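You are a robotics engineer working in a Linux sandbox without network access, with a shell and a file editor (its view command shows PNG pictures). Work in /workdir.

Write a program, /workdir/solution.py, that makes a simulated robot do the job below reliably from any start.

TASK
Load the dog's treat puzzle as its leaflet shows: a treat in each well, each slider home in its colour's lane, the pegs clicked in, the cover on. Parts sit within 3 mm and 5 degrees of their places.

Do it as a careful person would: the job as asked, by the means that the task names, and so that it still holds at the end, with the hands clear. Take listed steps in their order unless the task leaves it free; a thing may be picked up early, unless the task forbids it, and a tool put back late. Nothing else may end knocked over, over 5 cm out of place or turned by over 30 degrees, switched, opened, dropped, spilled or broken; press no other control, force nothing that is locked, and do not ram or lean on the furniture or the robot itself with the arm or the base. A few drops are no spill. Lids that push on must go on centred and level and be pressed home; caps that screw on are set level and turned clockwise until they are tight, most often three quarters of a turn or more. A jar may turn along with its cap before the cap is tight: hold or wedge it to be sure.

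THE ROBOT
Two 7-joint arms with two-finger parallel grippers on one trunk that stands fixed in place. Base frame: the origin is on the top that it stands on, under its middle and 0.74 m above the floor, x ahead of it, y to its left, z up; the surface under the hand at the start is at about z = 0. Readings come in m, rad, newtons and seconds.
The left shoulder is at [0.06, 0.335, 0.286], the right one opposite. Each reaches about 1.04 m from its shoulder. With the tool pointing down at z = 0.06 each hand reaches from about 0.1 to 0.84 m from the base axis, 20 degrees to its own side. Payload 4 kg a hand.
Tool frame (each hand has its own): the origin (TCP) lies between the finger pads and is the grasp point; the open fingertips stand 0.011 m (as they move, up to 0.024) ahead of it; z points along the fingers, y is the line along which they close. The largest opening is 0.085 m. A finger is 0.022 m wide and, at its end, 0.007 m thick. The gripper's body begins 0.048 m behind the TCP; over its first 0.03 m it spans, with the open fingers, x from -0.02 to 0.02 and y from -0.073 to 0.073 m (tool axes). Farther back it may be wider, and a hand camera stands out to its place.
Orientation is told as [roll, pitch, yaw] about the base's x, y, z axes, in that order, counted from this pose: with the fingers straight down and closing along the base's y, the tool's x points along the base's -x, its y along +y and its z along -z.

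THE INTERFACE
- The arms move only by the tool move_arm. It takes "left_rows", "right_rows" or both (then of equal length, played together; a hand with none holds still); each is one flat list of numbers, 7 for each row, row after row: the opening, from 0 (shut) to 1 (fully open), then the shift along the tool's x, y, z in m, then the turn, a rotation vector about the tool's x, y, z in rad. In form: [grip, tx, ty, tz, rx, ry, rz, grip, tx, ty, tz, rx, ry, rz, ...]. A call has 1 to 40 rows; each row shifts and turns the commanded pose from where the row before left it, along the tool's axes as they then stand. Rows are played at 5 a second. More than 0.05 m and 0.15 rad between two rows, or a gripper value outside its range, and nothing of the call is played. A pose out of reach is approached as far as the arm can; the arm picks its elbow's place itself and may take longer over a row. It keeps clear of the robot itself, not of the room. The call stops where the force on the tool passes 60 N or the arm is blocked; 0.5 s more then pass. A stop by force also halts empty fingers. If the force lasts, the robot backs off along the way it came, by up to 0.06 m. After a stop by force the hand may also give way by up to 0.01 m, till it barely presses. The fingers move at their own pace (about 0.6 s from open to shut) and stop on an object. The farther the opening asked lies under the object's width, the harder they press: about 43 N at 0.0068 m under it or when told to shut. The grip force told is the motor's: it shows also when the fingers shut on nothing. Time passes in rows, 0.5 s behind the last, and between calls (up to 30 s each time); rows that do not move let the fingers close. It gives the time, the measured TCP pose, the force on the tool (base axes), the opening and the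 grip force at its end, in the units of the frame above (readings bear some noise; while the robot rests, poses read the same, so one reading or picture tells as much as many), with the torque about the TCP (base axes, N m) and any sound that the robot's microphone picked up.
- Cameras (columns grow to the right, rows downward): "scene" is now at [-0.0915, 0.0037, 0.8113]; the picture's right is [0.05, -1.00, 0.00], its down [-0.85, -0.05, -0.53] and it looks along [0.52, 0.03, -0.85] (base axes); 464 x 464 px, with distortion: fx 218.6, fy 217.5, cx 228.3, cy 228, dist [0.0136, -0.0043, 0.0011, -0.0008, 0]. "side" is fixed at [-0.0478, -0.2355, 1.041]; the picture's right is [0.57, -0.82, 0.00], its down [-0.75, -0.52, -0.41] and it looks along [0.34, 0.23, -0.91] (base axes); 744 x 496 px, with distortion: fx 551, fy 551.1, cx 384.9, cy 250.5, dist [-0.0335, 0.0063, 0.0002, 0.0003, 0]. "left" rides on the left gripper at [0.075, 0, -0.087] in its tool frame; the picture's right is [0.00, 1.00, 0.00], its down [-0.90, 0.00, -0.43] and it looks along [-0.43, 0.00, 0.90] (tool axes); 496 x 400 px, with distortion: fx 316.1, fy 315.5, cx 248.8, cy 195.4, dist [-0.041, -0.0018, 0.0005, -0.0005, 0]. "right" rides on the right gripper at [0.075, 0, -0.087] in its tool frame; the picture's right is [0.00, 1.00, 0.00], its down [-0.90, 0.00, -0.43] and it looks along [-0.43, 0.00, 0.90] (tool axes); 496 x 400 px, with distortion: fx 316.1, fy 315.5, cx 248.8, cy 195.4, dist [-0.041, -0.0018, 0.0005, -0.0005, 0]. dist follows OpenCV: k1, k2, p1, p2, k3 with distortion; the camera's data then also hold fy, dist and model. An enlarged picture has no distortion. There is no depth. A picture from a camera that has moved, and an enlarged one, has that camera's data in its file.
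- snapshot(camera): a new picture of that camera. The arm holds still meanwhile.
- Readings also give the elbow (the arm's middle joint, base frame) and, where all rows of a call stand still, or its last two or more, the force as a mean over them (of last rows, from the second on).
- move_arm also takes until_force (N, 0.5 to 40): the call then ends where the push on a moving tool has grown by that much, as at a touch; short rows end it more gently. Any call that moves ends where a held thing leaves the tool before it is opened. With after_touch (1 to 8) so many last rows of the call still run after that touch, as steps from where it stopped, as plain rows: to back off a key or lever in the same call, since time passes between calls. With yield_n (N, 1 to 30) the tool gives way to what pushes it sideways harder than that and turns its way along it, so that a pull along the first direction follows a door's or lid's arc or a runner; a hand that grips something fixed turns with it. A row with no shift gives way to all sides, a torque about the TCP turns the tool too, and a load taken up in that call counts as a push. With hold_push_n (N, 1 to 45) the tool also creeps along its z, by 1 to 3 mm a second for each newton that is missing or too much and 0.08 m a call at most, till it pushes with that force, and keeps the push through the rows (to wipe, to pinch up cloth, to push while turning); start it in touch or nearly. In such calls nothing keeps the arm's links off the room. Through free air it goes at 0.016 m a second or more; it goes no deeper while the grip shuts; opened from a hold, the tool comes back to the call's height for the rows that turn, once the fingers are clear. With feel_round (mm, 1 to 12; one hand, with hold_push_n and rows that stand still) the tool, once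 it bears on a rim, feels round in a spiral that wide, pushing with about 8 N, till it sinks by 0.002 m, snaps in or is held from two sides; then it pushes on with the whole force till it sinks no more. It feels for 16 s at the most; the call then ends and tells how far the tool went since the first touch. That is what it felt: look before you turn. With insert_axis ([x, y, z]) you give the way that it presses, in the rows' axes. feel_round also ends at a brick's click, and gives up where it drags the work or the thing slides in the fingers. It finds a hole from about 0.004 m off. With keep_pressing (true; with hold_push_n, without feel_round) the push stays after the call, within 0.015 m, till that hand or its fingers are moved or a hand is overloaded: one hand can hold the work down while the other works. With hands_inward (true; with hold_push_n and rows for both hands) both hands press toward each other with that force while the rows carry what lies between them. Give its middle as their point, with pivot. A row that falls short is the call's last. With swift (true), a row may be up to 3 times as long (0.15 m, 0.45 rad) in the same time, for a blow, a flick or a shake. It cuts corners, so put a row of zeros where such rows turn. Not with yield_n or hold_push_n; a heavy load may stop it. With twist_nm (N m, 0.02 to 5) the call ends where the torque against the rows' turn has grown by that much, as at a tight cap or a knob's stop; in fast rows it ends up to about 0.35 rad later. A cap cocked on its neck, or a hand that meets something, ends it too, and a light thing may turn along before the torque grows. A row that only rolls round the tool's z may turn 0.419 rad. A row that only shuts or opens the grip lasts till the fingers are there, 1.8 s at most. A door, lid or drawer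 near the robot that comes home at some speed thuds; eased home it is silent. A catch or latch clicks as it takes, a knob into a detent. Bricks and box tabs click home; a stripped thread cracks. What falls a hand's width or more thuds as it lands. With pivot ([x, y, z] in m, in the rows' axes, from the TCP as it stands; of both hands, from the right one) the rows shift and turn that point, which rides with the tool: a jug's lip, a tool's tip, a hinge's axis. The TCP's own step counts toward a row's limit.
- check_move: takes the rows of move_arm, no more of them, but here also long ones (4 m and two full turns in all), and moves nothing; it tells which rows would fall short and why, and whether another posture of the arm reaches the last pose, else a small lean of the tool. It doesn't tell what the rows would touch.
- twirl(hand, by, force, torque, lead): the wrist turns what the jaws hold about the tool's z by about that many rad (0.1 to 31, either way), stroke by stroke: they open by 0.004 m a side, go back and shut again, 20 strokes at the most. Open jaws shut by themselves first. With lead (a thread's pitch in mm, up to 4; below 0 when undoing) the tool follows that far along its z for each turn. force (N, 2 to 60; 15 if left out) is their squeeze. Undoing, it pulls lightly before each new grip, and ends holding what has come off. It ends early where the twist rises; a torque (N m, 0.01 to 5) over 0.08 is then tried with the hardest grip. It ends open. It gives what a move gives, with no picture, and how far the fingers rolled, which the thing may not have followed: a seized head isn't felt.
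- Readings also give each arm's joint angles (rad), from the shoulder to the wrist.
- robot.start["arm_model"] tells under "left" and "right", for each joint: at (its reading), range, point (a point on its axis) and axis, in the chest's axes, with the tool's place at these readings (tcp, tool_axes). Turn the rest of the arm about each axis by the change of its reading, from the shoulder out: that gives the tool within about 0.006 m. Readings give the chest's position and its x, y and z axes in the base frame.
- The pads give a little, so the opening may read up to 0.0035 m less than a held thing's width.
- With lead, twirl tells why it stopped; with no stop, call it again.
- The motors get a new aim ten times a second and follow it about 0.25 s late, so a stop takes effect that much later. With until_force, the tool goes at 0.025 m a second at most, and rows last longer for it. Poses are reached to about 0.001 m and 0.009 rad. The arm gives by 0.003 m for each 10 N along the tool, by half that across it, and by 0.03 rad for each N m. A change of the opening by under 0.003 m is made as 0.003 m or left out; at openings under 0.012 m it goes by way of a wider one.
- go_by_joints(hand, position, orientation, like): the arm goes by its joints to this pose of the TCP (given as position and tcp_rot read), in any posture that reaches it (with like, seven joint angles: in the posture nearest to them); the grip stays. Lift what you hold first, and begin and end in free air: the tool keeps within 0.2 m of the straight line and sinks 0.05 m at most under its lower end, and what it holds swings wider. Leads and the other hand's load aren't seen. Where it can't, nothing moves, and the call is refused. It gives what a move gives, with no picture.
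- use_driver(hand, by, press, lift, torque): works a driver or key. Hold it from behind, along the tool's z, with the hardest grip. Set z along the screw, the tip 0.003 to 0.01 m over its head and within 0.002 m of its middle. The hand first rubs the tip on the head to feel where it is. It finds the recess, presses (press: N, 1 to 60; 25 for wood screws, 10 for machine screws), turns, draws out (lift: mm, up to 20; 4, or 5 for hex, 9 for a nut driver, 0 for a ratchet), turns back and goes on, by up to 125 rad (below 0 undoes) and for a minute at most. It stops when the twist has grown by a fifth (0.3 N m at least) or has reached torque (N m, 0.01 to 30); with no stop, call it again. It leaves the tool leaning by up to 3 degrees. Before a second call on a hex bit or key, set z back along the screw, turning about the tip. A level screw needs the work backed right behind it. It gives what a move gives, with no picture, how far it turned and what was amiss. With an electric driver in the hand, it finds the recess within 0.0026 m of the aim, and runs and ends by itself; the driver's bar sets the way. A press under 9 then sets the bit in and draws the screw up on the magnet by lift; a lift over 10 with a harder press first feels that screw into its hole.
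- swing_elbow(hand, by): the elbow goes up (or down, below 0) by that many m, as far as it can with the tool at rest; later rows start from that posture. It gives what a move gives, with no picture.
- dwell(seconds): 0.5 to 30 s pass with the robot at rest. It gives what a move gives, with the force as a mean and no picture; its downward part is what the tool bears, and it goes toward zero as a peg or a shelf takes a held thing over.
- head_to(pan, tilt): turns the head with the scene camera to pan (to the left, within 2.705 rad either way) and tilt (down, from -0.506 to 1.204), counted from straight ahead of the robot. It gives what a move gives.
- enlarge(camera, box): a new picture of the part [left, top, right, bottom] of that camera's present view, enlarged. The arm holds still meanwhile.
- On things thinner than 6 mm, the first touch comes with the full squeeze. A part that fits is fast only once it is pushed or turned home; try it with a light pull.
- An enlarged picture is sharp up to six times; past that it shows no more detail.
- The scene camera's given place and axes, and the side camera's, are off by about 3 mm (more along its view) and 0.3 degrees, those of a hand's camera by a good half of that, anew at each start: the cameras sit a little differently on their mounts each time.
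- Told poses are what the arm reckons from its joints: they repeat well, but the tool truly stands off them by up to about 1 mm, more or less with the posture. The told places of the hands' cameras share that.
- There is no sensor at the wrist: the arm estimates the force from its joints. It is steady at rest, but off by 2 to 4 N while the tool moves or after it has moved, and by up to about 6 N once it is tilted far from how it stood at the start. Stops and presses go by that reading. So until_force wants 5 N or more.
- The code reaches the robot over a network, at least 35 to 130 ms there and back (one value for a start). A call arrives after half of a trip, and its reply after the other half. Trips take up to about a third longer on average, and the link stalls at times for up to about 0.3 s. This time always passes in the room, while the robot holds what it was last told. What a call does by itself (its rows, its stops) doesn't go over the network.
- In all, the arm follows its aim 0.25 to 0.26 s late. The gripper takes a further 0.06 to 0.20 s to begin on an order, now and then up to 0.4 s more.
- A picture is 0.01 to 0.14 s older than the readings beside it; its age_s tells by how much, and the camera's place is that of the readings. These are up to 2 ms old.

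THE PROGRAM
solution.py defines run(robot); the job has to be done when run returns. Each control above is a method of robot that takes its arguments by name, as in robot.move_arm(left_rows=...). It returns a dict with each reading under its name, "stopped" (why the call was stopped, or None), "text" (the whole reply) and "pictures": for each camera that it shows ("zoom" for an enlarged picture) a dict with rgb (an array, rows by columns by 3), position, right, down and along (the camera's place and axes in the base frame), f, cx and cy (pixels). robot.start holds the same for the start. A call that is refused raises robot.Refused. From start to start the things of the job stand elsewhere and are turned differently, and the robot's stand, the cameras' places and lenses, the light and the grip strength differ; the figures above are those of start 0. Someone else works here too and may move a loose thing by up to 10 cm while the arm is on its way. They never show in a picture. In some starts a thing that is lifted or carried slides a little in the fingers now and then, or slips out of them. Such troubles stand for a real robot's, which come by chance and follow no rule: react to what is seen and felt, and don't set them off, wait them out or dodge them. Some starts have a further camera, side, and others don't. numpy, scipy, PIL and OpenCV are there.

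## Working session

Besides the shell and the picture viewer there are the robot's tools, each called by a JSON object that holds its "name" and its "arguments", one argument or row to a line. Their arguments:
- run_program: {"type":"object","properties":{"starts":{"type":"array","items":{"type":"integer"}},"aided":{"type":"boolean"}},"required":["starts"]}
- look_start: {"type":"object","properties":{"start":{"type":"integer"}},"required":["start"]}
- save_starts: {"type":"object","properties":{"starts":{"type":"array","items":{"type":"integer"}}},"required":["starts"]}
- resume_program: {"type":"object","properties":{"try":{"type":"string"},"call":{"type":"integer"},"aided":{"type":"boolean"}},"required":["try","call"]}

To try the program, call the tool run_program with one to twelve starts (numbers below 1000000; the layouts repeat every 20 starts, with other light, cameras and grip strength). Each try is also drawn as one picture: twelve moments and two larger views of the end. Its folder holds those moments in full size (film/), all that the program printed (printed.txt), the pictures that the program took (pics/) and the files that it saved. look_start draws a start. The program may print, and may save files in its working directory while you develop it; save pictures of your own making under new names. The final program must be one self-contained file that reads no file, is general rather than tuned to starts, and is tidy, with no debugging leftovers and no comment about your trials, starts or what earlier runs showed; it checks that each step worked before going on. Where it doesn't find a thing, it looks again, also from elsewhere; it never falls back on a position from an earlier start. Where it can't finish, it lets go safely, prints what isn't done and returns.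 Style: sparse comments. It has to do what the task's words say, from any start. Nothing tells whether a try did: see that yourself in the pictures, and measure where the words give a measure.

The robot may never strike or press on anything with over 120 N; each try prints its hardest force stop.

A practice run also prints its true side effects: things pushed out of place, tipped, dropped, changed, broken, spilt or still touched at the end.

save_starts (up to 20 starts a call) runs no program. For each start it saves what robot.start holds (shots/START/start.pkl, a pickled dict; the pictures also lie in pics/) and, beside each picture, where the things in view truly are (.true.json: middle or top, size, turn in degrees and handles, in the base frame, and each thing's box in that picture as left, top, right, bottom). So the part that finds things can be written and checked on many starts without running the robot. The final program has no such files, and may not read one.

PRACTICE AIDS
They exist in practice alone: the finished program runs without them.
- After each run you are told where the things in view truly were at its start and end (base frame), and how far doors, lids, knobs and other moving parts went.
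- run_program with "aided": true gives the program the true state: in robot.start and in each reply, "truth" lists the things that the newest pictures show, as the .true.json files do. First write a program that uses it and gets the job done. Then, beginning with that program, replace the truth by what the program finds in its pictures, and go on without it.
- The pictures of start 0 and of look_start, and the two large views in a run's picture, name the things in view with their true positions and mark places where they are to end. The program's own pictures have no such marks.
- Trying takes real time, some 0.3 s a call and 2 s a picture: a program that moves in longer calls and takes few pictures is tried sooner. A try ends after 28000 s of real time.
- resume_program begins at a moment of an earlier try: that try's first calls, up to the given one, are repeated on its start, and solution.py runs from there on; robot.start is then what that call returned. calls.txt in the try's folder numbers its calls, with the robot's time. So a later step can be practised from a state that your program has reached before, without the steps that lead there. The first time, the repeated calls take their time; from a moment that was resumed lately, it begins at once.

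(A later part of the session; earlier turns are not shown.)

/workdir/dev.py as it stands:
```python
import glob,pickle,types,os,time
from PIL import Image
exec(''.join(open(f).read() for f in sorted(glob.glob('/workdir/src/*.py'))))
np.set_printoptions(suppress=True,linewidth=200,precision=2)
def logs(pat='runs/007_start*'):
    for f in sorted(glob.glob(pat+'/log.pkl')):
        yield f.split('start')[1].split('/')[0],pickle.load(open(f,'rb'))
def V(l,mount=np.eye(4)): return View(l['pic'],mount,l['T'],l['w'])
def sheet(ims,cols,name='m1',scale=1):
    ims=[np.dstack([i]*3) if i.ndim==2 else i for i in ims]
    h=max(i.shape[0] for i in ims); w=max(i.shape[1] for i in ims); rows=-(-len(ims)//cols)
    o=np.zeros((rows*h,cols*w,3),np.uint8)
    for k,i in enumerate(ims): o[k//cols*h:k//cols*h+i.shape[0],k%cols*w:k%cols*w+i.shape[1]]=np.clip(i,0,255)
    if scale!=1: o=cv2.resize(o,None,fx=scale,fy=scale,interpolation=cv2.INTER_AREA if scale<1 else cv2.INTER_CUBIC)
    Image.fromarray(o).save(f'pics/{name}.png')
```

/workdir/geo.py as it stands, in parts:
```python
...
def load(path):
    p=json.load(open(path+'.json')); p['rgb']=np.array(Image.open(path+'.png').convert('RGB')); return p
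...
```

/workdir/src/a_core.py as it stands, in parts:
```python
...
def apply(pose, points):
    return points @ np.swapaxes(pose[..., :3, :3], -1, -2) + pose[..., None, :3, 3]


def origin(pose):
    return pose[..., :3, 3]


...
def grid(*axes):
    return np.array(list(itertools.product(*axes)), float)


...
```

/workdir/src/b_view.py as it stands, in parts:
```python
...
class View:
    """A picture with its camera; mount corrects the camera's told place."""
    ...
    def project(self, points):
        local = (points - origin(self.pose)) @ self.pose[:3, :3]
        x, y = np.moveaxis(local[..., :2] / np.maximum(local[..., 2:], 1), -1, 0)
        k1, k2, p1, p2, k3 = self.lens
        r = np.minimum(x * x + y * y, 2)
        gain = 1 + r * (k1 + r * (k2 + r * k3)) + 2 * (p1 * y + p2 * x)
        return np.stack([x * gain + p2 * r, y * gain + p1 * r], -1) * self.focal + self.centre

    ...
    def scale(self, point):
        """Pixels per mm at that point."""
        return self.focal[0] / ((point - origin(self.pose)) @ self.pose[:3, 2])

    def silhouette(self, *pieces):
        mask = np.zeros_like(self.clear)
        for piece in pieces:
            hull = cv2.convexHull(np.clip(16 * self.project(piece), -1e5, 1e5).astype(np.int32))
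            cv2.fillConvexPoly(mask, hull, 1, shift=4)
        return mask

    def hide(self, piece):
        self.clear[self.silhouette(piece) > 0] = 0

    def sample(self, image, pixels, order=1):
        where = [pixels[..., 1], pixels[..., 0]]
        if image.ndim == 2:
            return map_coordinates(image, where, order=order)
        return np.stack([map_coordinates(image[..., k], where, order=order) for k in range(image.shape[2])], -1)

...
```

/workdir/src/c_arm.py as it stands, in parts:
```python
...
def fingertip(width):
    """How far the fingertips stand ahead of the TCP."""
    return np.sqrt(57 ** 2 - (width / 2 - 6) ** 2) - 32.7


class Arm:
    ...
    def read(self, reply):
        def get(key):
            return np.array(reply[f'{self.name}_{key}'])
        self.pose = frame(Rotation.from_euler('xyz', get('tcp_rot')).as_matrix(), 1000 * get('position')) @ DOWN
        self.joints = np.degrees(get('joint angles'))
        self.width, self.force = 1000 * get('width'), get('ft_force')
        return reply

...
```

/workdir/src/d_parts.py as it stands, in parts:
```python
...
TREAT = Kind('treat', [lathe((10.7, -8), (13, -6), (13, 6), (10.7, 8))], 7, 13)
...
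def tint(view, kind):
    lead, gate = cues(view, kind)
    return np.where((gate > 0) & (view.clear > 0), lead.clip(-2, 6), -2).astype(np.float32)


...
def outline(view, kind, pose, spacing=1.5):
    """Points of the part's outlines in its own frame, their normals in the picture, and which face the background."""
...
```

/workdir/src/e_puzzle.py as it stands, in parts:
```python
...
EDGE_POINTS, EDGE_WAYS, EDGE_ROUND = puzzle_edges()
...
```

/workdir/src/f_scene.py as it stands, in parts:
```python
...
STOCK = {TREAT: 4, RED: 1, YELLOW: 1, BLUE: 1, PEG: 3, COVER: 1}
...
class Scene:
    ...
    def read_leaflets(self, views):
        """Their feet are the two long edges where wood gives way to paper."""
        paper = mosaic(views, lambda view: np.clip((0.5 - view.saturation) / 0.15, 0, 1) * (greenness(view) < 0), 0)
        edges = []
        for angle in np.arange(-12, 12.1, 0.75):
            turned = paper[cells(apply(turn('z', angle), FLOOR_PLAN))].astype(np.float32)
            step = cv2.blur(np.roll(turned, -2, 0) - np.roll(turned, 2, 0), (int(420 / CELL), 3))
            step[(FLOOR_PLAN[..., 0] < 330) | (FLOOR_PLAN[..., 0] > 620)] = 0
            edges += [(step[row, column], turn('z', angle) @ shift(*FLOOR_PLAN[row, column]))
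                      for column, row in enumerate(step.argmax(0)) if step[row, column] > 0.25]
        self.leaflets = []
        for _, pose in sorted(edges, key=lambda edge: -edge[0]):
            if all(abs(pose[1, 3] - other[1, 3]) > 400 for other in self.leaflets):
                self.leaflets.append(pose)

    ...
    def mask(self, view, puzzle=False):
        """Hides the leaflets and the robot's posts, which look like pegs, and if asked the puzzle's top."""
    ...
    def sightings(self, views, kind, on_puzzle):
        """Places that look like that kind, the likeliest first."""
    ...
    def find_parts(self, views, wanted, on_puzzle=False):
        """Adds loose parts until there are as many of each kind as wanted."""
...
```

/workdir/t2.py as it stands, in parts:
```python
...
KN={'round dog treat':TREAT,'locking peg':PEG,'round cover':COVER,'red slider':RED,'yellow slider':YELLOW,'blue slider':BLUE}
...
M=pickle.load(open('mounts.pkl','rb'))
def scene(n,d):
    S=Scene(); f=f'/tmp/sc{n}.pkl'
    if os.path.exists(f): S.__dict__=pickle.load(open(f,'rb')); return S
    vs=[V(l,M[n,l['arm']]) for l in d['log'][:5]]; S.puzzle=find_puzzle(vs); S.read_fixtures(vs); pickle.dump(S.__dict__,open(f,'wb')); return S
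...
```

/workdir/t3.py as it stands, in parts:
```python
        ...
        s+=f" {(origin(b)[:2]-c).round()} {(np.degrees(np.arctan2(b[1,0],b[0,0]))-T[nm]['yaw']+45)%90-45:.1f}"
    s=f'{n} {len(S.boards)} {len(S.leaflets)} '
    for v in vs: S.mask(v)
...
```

```bash
cd /workdir && cat runs/008_start47/notes.txt; head -60 runs/008_start47/calls.txt | cut -c1-200
```

```text
calibrate left [396.43  37.94  -0.  ] [0.24 0.37 0.48] 0.80
calibrate right [397.34  36.31   0.  ] [0.32 0.64 3.46] 0.80
survey [('blue slider', [397.0, -334.0, 25.0], 0, np.float64(1.06)), ('cover', [401.0, -155.0, 41.0], 0, np.float64(0.98)), ('peg', [363.0, 334.0, 21.0], 90, np.float64(0.88)), ('peg', [436.0, 347.0, 26.0], 106, np.float64(0.81)), ('peg', [337.0, 391.0, 18.0], 80, np.float64(0.6)), ('treat', [309.0, 321.0, 18.0], 0, np.float64(0.82)), ('treat', [283.0, 411.0, 18.0], 0, np.float64(0.81)), ('treat', [335.0, 247.0, 18.0], 0, np.float64(0.8)), ('treat', [236.0, 387.0, 18.0], 0, np.float64(0.73))]
inspect treat [310.   320.41  18.25] 0.00 0.93
plan 2.15 inf
pregrasp [ 1.45 -1.   -0.44] 0.99
gripped 24.80 [ 0.8  0.1 -0.3] [ 0.16 -0.61  0.38]
hold [-0.89 -0.43  2.81] [ 0.02 -6.1  -0.04] 1.00
seat [-93.   43.5  39. ]
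puzzle [-0.25  0.32  0.14] 0.77
hold [-0.1   0.58 -0.4 ] [-0.01 -2.13 -0.06] 1.00
down None [ 0.02 -0.1  -0.57] [0.7 0.  0.4]
well 
inspect treat [283.05 411.49  18.55] 0.00 0.89
plan 4.43 inf
pregrasp [-0.79 -0.04 -0.31] 0.98
gripped 24.40 [ 0.  -0.3  0.9] [-0.72  0.05  0.07]
hold [-1.17 -0.27  3.01] [-0.12 -5.49  0.03] 1.00
seat [-31.   43.5  42. ]
puzzle [-1.32 -0.96 -0.1 ] 0.82
hold [-0.47 -0.14  0.7 ] [ 0.   -2.24 -0.01] 0.99
down None [-0.06 -0.04  0.24] [ 0.5  0.  -0.2]
well 
inspect treat [335.37 247.12  18.36] 0.00 0.97
plan 2.14 inf
pregrasp [ 1.47 -1.14 -0.42] 0.99
gripped 24.40 [1.1 0.1 0.7] [-0.04  0.32  0.25]
hold [-1.54  0.06  2.55] [-0.01 -5.63 -0.02] 1.00
seat [31.  43.5 39. ]
puzzle [ 1.49  0.43 -0.08] 0.80
hold [-0.08 -0.65  0.44] [ 0.12 -3.09 -0.02] 1.00
down None [-0.44 -0.06 -0.41] [ 0.5  0.7 -0.7]
well 
inspect treat [236.42 386.67  18.36] 0.00 0.93
plan 4.53 inf
pregrasp [ 1.71 -0.99 -0.32] 0.99
gripped 25.20 [-0.4 -0.3  1. ] [-0.02 -0.08  0.07]
hold [-0.01  0.26  1.1 ] [-0.03 -6.11  0.05] 1.00
seat [96.  43.5 42. ]
puzzle [ 0.33  0.35 -0.  ] 0.80
hold [ 0.14  0.16 -0.36] [0.11 0.61 0.07] 0.99
down None [-0.6   0.56 -0.72] [-0.4 -0.2  0. ]
well 
Traceback (most recent call last):
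  File "solution.py", line 1262, in run
    part=[p for p in S.loose if p.kind is kind][0]
         ~~~~~~~~~~~~~~~~~~~~~~~~~~~~~~~~~~~~~~^^^
IndexError: list index out of range
 
1 1.2 s move_arm
2 3.3 s move_arm
3 8.4 s go_by_joints
4 11.1 s go_by_joints
5 13.7 s go_by_joints
6 14.9 s move_arm
7 17.4 s go_by_joints
8 17.4 s snapshot
9 20.6 s go_by_joints
10 20.6 s snapshot
11 24.4 s go_by_joints
12 25.6 s move_arm
13 26.5 s go_by_joints
14 26.5 s snapshot
15 29.5 s go_by_joints
16 29.5 s snapshot
17 32.0 s go_by_joints
18 32.0 s snapshot
19 39.5 s go_by_joints
20 39.5 s snapshot
21 44.8 s go_by_joints
22 44.9 s snapshot
23 50.2 s go_by_joints
24 50.2 s snapshot
25 55.5 s go_by_joints
26 55.6 s snapshot
27 69.7 s go_by_joints
28 72.8 s go_by_joints
29 72.9 s snapshot
30 78.2 s go_by_joints
31 78.2 s snapshot
32 83.5 s go_by_joints
33 83.5 s snapshot
34 88.8 s go_by_joints
35 88.9 s snapshot
36 108.5 s go_by_joints
37 111.4 s go_by_joints
38 111.4 s enlarge
39 115.3 s go_by_joints
40 115.4 s enlarge
41 122.8 s go_by_joints
42 122.8 s enlarge
43 134.3 s go_by_joints
44 135.8 s move_arm
45 141.5 s go_by_joints
46 141.5 s enlarge
47 142.5 s move_arm
48 143.8 s move_arm
49 144.6 s move_arm
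50 145.3 s move_arm
51 146.0 s move_arm
52 147.6 s move_arm
53 148.5 s move_arm
54 149.7 s move_arm
55 149.7 s enlarge
56 152.2 s go_by_joints
57 152.2 s snapshot
58 152.3 s enlarge
59 153.2 s move_arm
60 154.0 s move_arm
```

```bash
cd /workdir && cat > t5.py <<'EOF'
from t2 import *
import sys
ims=[]
for n,d in list(logs()):
    if n not in sys.argv[1:]: continue
    vs=[V(l,M[n,l['arm']]) for l in d['log'][:5]]
    S=scene(n,d)
    for v in vs: S.mask(v)
    S.find_parts(vs,STOCK)
    for v in vs:
        im=np.clip(v.rgb,0,255).astype(np.uint8).copy(); im[v.clear==0]//=2
        for t in d['truth']:
            if t['name'] in KN:
                c=1000*np.array(t['centre']); ok=any(p.kind is KN[t['name']] and norm(origin(p.pose)-c)<20 for p in S.loose)
                if not ok: cv2.circle(im,tuple(v.project(c).round().astype(int)),30,(255,0,255),1)
        ims.append(im)
    ims.append(ims[-1]*0)
sheet(ims,3)
EOF
python3 t5.py 43 49
```

```text
(no output)
```

View /workdir/pics/m1.png

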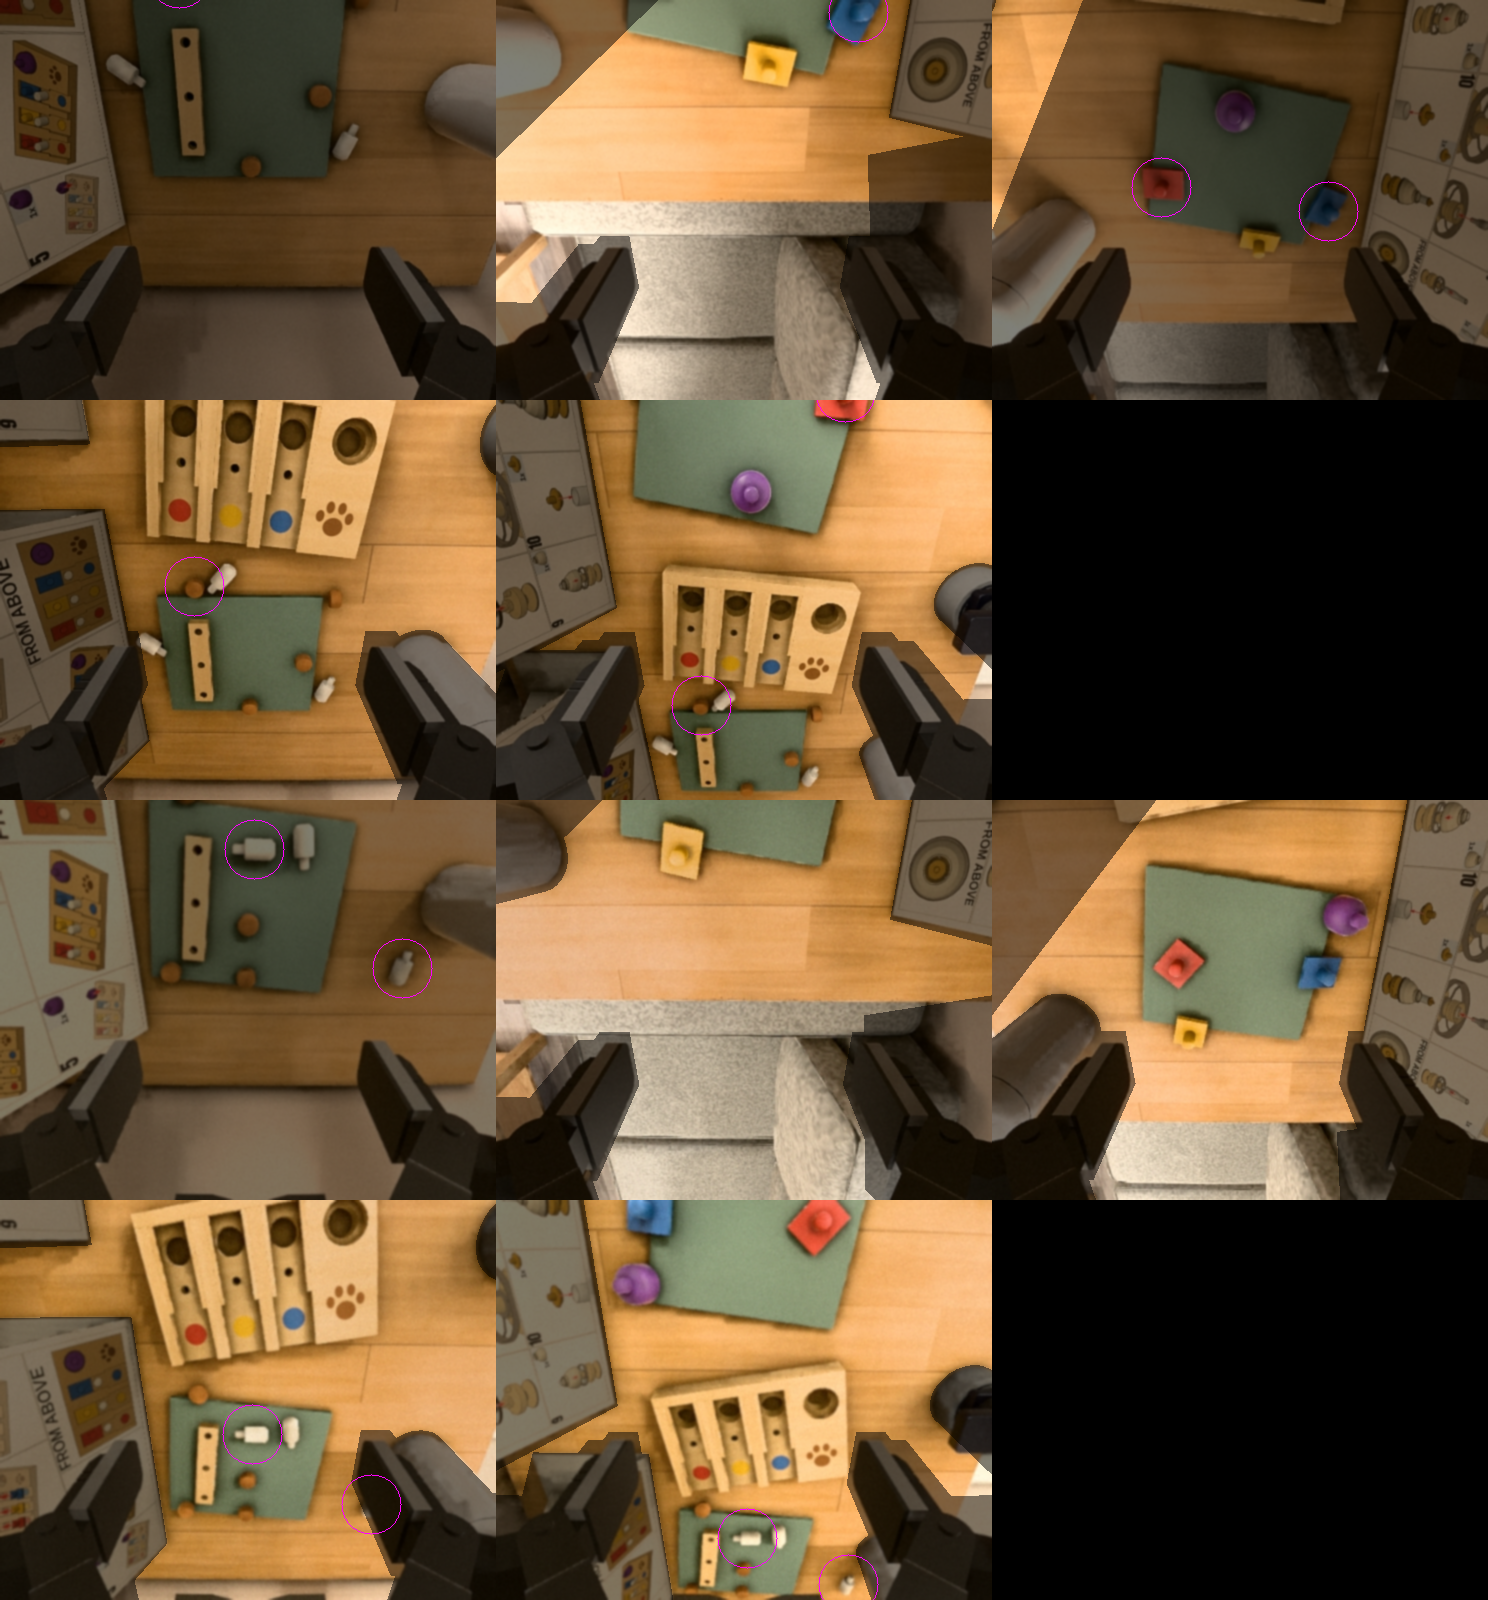

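```bash
cd /workdir && python3 - <<'EOF'
import re
p='src/b_view.py'; s=open(p).read()
s=s.replace("np.clip(16 * self.project(piece), -1e5, 1e5)","np.clip(16 * self.project(piece), -1e6, 1e6)")
s=s.replace('''    def hide(self, piece):
        self.clear[self.silhouette(piece) > 0] = 0
''','''    def hide(self, piece):
        depth = (piece - origin(self.pose)) @ self.pose[:3, 2] - 30
        ahead, behind = depth > 0, depth <= 0
        if ahead.any():
            share = depth[ahead, None] / (depth[ahead, None] - depth[behind])
            cut = piece[ahead, None] + share[..., None] * (piece[behind] - piece[ahead, None])
            self.clear[self.silhouette(np.r_[piece[ahead], cut.reshape(-1, 3)]) > 0] = 0
''')
open(p,'w').write(s)
p='src/f_scene.py'; s=open(p).read()
s=s.replace("if all(abs(pose[1, 3] - other[1, 3]) > 400 for other in self.leaflets):","if len(self.leaflets) < 2 and all(abs(pose[1, 3] - other[1, 3]) > 400 for other in self.leaflets):")
open(p,'w').write(s)
EOF
rm /tmp/sc*.pkl; export OMP_NUM_THREADS=1 OPENBLAS_NUM_THREADS=1; sed -i "s/^    s=f'{n} {len(S.boards)} {len(S.leaflets)} '/    print(s); s=f'{n} {len(S.boards)} {len(S.leaflets)} '/" t3.py; python3 t3.py
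```

```text
40 wall -6 stands 1 [ 1. -3.] 0.4 [0. 1.] -0.2 [1. 1.] 0.8 [2. 0.] 0.0
40 2 2 tre:2/0/76 2/-90/75 3/-20/71 4/26/66 peg:2/0/85 1/-1/83 2/0/49 cov:5/-20/86 red:1/0/103 yel:7/0/90 blu:11/1/83  11 5.3
41 wall -8 stands 1 [-3. -1.] 0.0 [-1.  1.] 0.1 [-0.  1.] 0.5 [ 2. -2.] 0.0
41 2 2 tre:2/0/81 3/0/79 2/0/74 3/-20/70 peg:2/0/89 3/0/81 6/0/81 cov:2/0/103 red:2/0/100 yel:2/-14/81 blu:3/6/95  11 4.9
42 wall -2 stands 1 [ 1. -1.] 0.0 [-1.  1.] 0.2 [2. 2.] 0.5 [ 2. -2.] 0.0
42 2 2 tre:1/0/90 2/0/89 1/0/75 1/0/74 peg:2/4/86 2/-1/85 2/0/75 cov:2/0/85 red:2/0/87 yel:1/0/89 blu:3/0/85  11 5.1
43 wall 0 stands 1 [-1.  0.] 0.0 [1. 1.] 0.6 [2. 5.] 0.0 [4. 2.] 0.0
43 2 2 tre:1/0/79 1/0/77 5/-66/74 [ 206. -215.   21.]0.58 peg:2/0/89 1/0/83 3/3/76 cov:6/0/93 red:8/6/85 yel:8/-24/66 blu:7/-2/83  11 5.0
44 wall -8 stands 1 [-1. -2.] 0.0 [0. 0.] -0.1 [-0.  3.] 0.2 [2. 0.] 0.0
44 2 2 tre:1/0/83 1/0/82 1/0/81 5/-33/57 peg:1/0/88 2/0/86 [152. 405.   7.]0.52 cov:6/-21/89 red:3/5/97 yel:1/0/100 blu:2/0/104  11 5.2
45 wall -8 stands 1 [ 1. -3.] -0.2 [0. 0.] 0.0 [3. 4.] -0.2 [2. 0.] 0.0
45 2 2 tre:2/0/86 2/0/84 1/0/79 2/0/78 peg:1/1/88 2/0/88 1/0/85 cov:13/-2/93 red:10/0/86 yel:1/2/94 blu:1/1/93  11 4.4
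46 wall -2 stands 1 [1. 1.] 0.6 [-1.  2.] -0.0 [2. 3.] 0.0 [2. 2.] 0.0
46 2 2 tre:0/0/82 1/0/79 2/0/74 3/3/66 peg:2/0/85 2/0/68 cov:8/-21/88 red:2/0/103 yel:11/0/87 blu:13/0/88  10 5.4
49 wall -4 stands 1 [ 0. -3.] -0.0 [-0.  2.] -0.0 [4. 3.] 0.0 [2. 0.] 0.0
49 2 2 tre:1/0/77 1/0/74 7/-11/72 4/0/70 peg:1/0/81 1/0/75 5/14/54 cov:5/-21/83 red:8/0/93 yel:8/-16/72 blu:9/-1/88  11 5.5
50 wall -4 stands 1 [3. 0.] 0.0 [1. 1.] 0.3 [4. 2.] 0.0 [2. 0.] -0.8
50 2 2 tre:3/0/88 2/0/88 2/0/85 3/1/77 peg:3/0/91 3/0/91 cov:1/0/91 red:1/0/98 yel:1/0/99 blu:1/0/98  10 4.6
51 wall -2 stands 1 [ 0. -1.] 0.1 [ 0. -0.] 0.5 [2. 4.] -0.5 [2. 0.] 0.0
51 2 2 tre:1/0/81 0/0/79 6/-90/69 [151. 437.  13.]0.64 peg:1/0/89 1/0/87 3/0/85 cov:1/0/95 red:1/1/94 yel:7/0/92 blu:2/0/93  11 4.8
54 wall -2 stands 1 [-1. -1.] 0.2 [2. 1.] -0.3 [-0.  1.] 0.0 [  4. -12.] 0.0
54 2 2 tre:2/0/88 3/0/81 3/0/79 2/0/63 peg:5/9/87 3/0/87 3/0/54 cov:5/-21/79 red:4/0/93 yel:7/-16/77 blu:7/0/81  11 5.3
55 wall -8 stands 1 [1. 5.] 0.1 [0. 1.] -0.0 [3. 1.] -0.2 [2. 0.] 0.0
55 2 2 tre:2/0/85 2/0/85 2/0/82 1/-2/76 peg:2/-1/83 1/-2/72 10/-15/59 cov:1/0/93 red:20/0/86 yel:2/-1/98 blu:2/3/90  11 5.5
```

```bash
cd /workdir && cat > t5.py <<'EOF'
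from t2 import *
import sys
ims=[]
for n,d in list(logs()):
    if n not in sys.argv[1:]: continue
    vs=[V(l,M[n,l['arm']]) for l in d['log'][:5]]
    S=scene(n,d)
    for v in vs: S.mask(v)
    S.find_parts(vs,STOCK)
    for t in d['truth']:
        if t['name'] in KN:
            kind=KN[t['name']]
            c=1000*np.array(t['centre']); ok=any(p.kind is kind and norm(origin(p.pose)-c)<20 for p in S.loose)
            if ok: continue
            print(n,t['name'],c,t['tilt'],[s.round().tolist() for s in S.sightings(vs,kind,False)][:14])
            for v in vs:
                u=v.project(c).round().astype(int)
                if (u>0).all() and (u<[496,400]).all() and v.scale(c)>0:
                    im=np.clip(v.rgb,0,255).astype(np.uint8).copy(); im[v.clear==0]//=2
                    for i in (im,np.dstack([tint(v,kind)*30+60]*3)):
                        i=cv2.copyMakeBorder(i,60,60,60,60,0); ims.append(cv2.resize(i[u[1]:u[1]+120,u[0]:u[0]+120],None,fx=2,fy=2))
sheet(ims,6)
EOF
python3 t5.py 43 44 46 50 51
```

```text
43 round dog treat [408. 202.   8.] 0 [[244.0, 330.0, 16.0], [212.0, 228.0, 16.0], [332.0, 418.0, 16.0], [246.0, 336.0, 16.0], [208.0, 212.0, 16.0], [332.0, 432.0, 16.0], [362.0, -352.0, 16.0], [358.0, -348.0, 16.0], [668.0, 624.0, 16.0], [408.0, 200.0, 16.0], [8.0, 72.0, 16.0], [392.0, -362.0, 16.0], [218.0, 368.0, 16.0], [246.0, 338.0, 16.0]]
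46 locking peg [499. 248.  11.] 90 [[292.0, -444.0, 18.0], [430.0, 296.0, 18.0], [366.0, 76.0, 18.0], [496.0, -524.0, 18.0], [450.0, -564.0, 18.0], [480.0, -602.0, 18.0], [494.0, 238.0, 18.0], [368.0, 80.0, 18.0], [294.0, -450.0, 18.0], [430.0, 302.0, 18.0], [492.0, 244.0, 18.0], [308.0, -488.0, 18.0], [494.0, 224.0, 18.0], [412.0, 324.0, 18.0]]
50 locking peg [441. 129.  11.] 90 [[274.0, 250.0, 18.0], [320.0, 142.0, 18.0], [440.0, 144.0, 18.0], [328.0, -570.0, 18.0], [110.0, -492.0, 18.0], [274.0, 252.0, 18.0], [350.0, -646.0, 18.0], [10.0, -426.0, 18.0], [326.0, 150.0, 18.0], [442.0, 144.0, 18.0], [440.0, 104.0, 18.0], [214.0, -708.0, 18.0], [166.0, -712.0, 18.0], [-2.0, 78.0, 18.0]]
```

View /workdir/pics/m1.png

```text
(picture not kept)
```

```bash
cd /workdir && cat >> dev.py <<'EOF'
KINDS={k.name:k for k in STOCK}
def runlog(pat):
    return pickle.load(open(sorted(glob.glob(f'runs/{pat}*/log.pkl'))[-1],'rb'))
def views(l):
    out=[]
    for r,c in zip(l['raw'],l['clear']):
        v=View(*r); v.clear=np.unpackbits(c)[:v.clear.size].reshape(v.clear.shape).copy(); out.append(v)
    return out
def drawn(v,kind=None,pose=None,dim=True):
    im=np.clip(v.rgb,0,255).astype(np.uint8).copy()
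    if dim: im[v.clear==0]=im[v.clear==0]//2+30
    if pose is not None:
        pts=apply(pose,outline(v,kind,pose)[0] if kind else EDGE_POINTS)
        for u in v.project(pts): cv2.circle(im,tuple(np.round(u).astype(int)),1,(0,255,255),-1)
    return im
def show(pat,tags,cols=4,scale=0.7,sl=slice(None)):
    L=[l for l in runlog(pat) if any(l['line'].startswith(t) for t in tags)][sl]
    for l in L: print(l['line'])
    sheet([drawn(v,KINDS.get(l['kind']),l['pose']) for l in L for v in views(l)],cols,scale=scale)
EOF
python3 -c "
from dev import *
L=runlog('008_start47')
ims=[drawn(views(l)[0],TREAT,l['pose']) for l in L if l['tag']=='hold'][::2]+[drawn(views(l)[0],dim=False) for l in L if l['tag']=='well']
sheet(ims,4,scale=0.75)"
```

```text
(no output)
```

View /workdir/pics/m1.png

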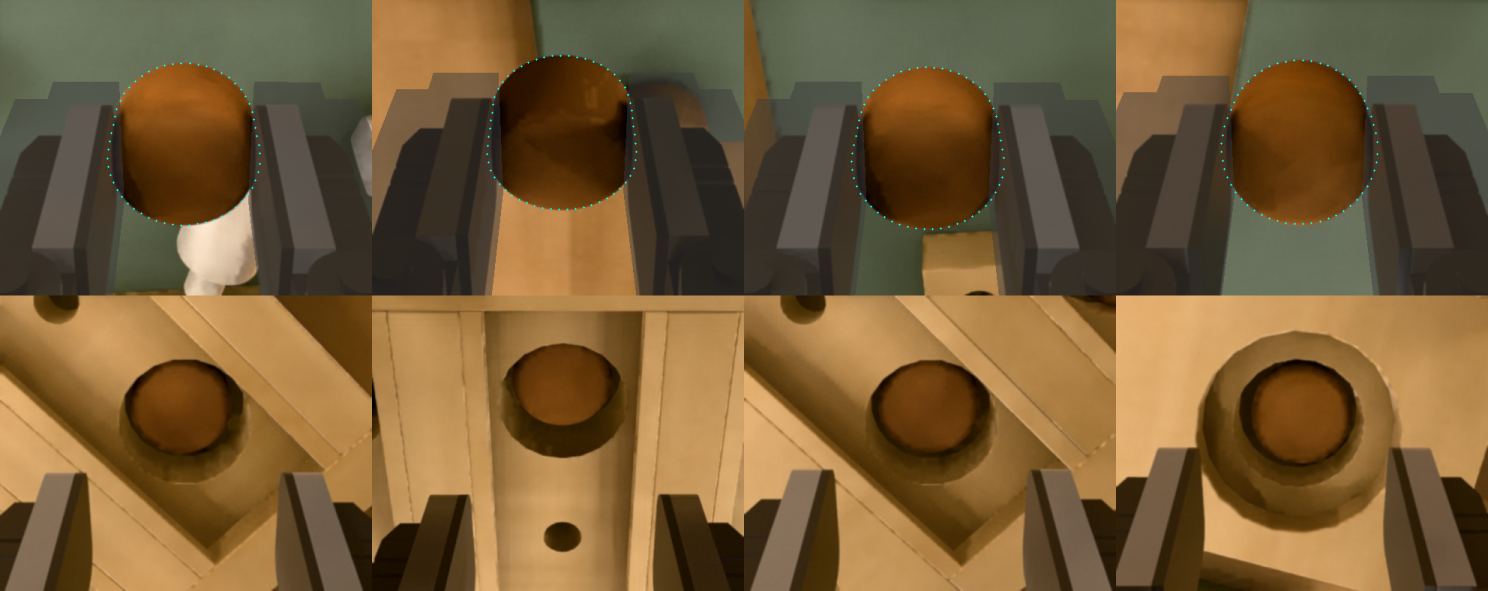

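```bash
cd /workdir && python3 -c "
from dev import *
L=runlog('008_start47')
ims=[]
for l in [l for l in L if l['tag']=='hold'][:1]+[l for l in L if l['tag']=='pregrasp'][:1]:
    v=views(l)[0]; T,w=l['raw'][0][2:]; im=cv2.resize(np.clip(np.asarray(l['raw'][0][0]['rgb'],float)*1.6,0,255).astype(np.uint8),None,fx=1.5,fy=1.5)
    print(w,fingertip(w))
    for s in (-1,1):
      for p in grid((-11,11),(s*w/2,s*(w/2+7)),(fingertip(w),fingertip(w)-37.5)):
        u=v.project(apply(T,p[None]))[0]*1.5+.25; cv2.circle(im,tuple(u.round().astype(int)),3,(0,255,255) if p[0]>0 else (255,0,255),-1)
    ims.append(im)
sheet(ims,2)"
```

```text
24.8 23.939562145200235
44.0 22.00831746635972
```

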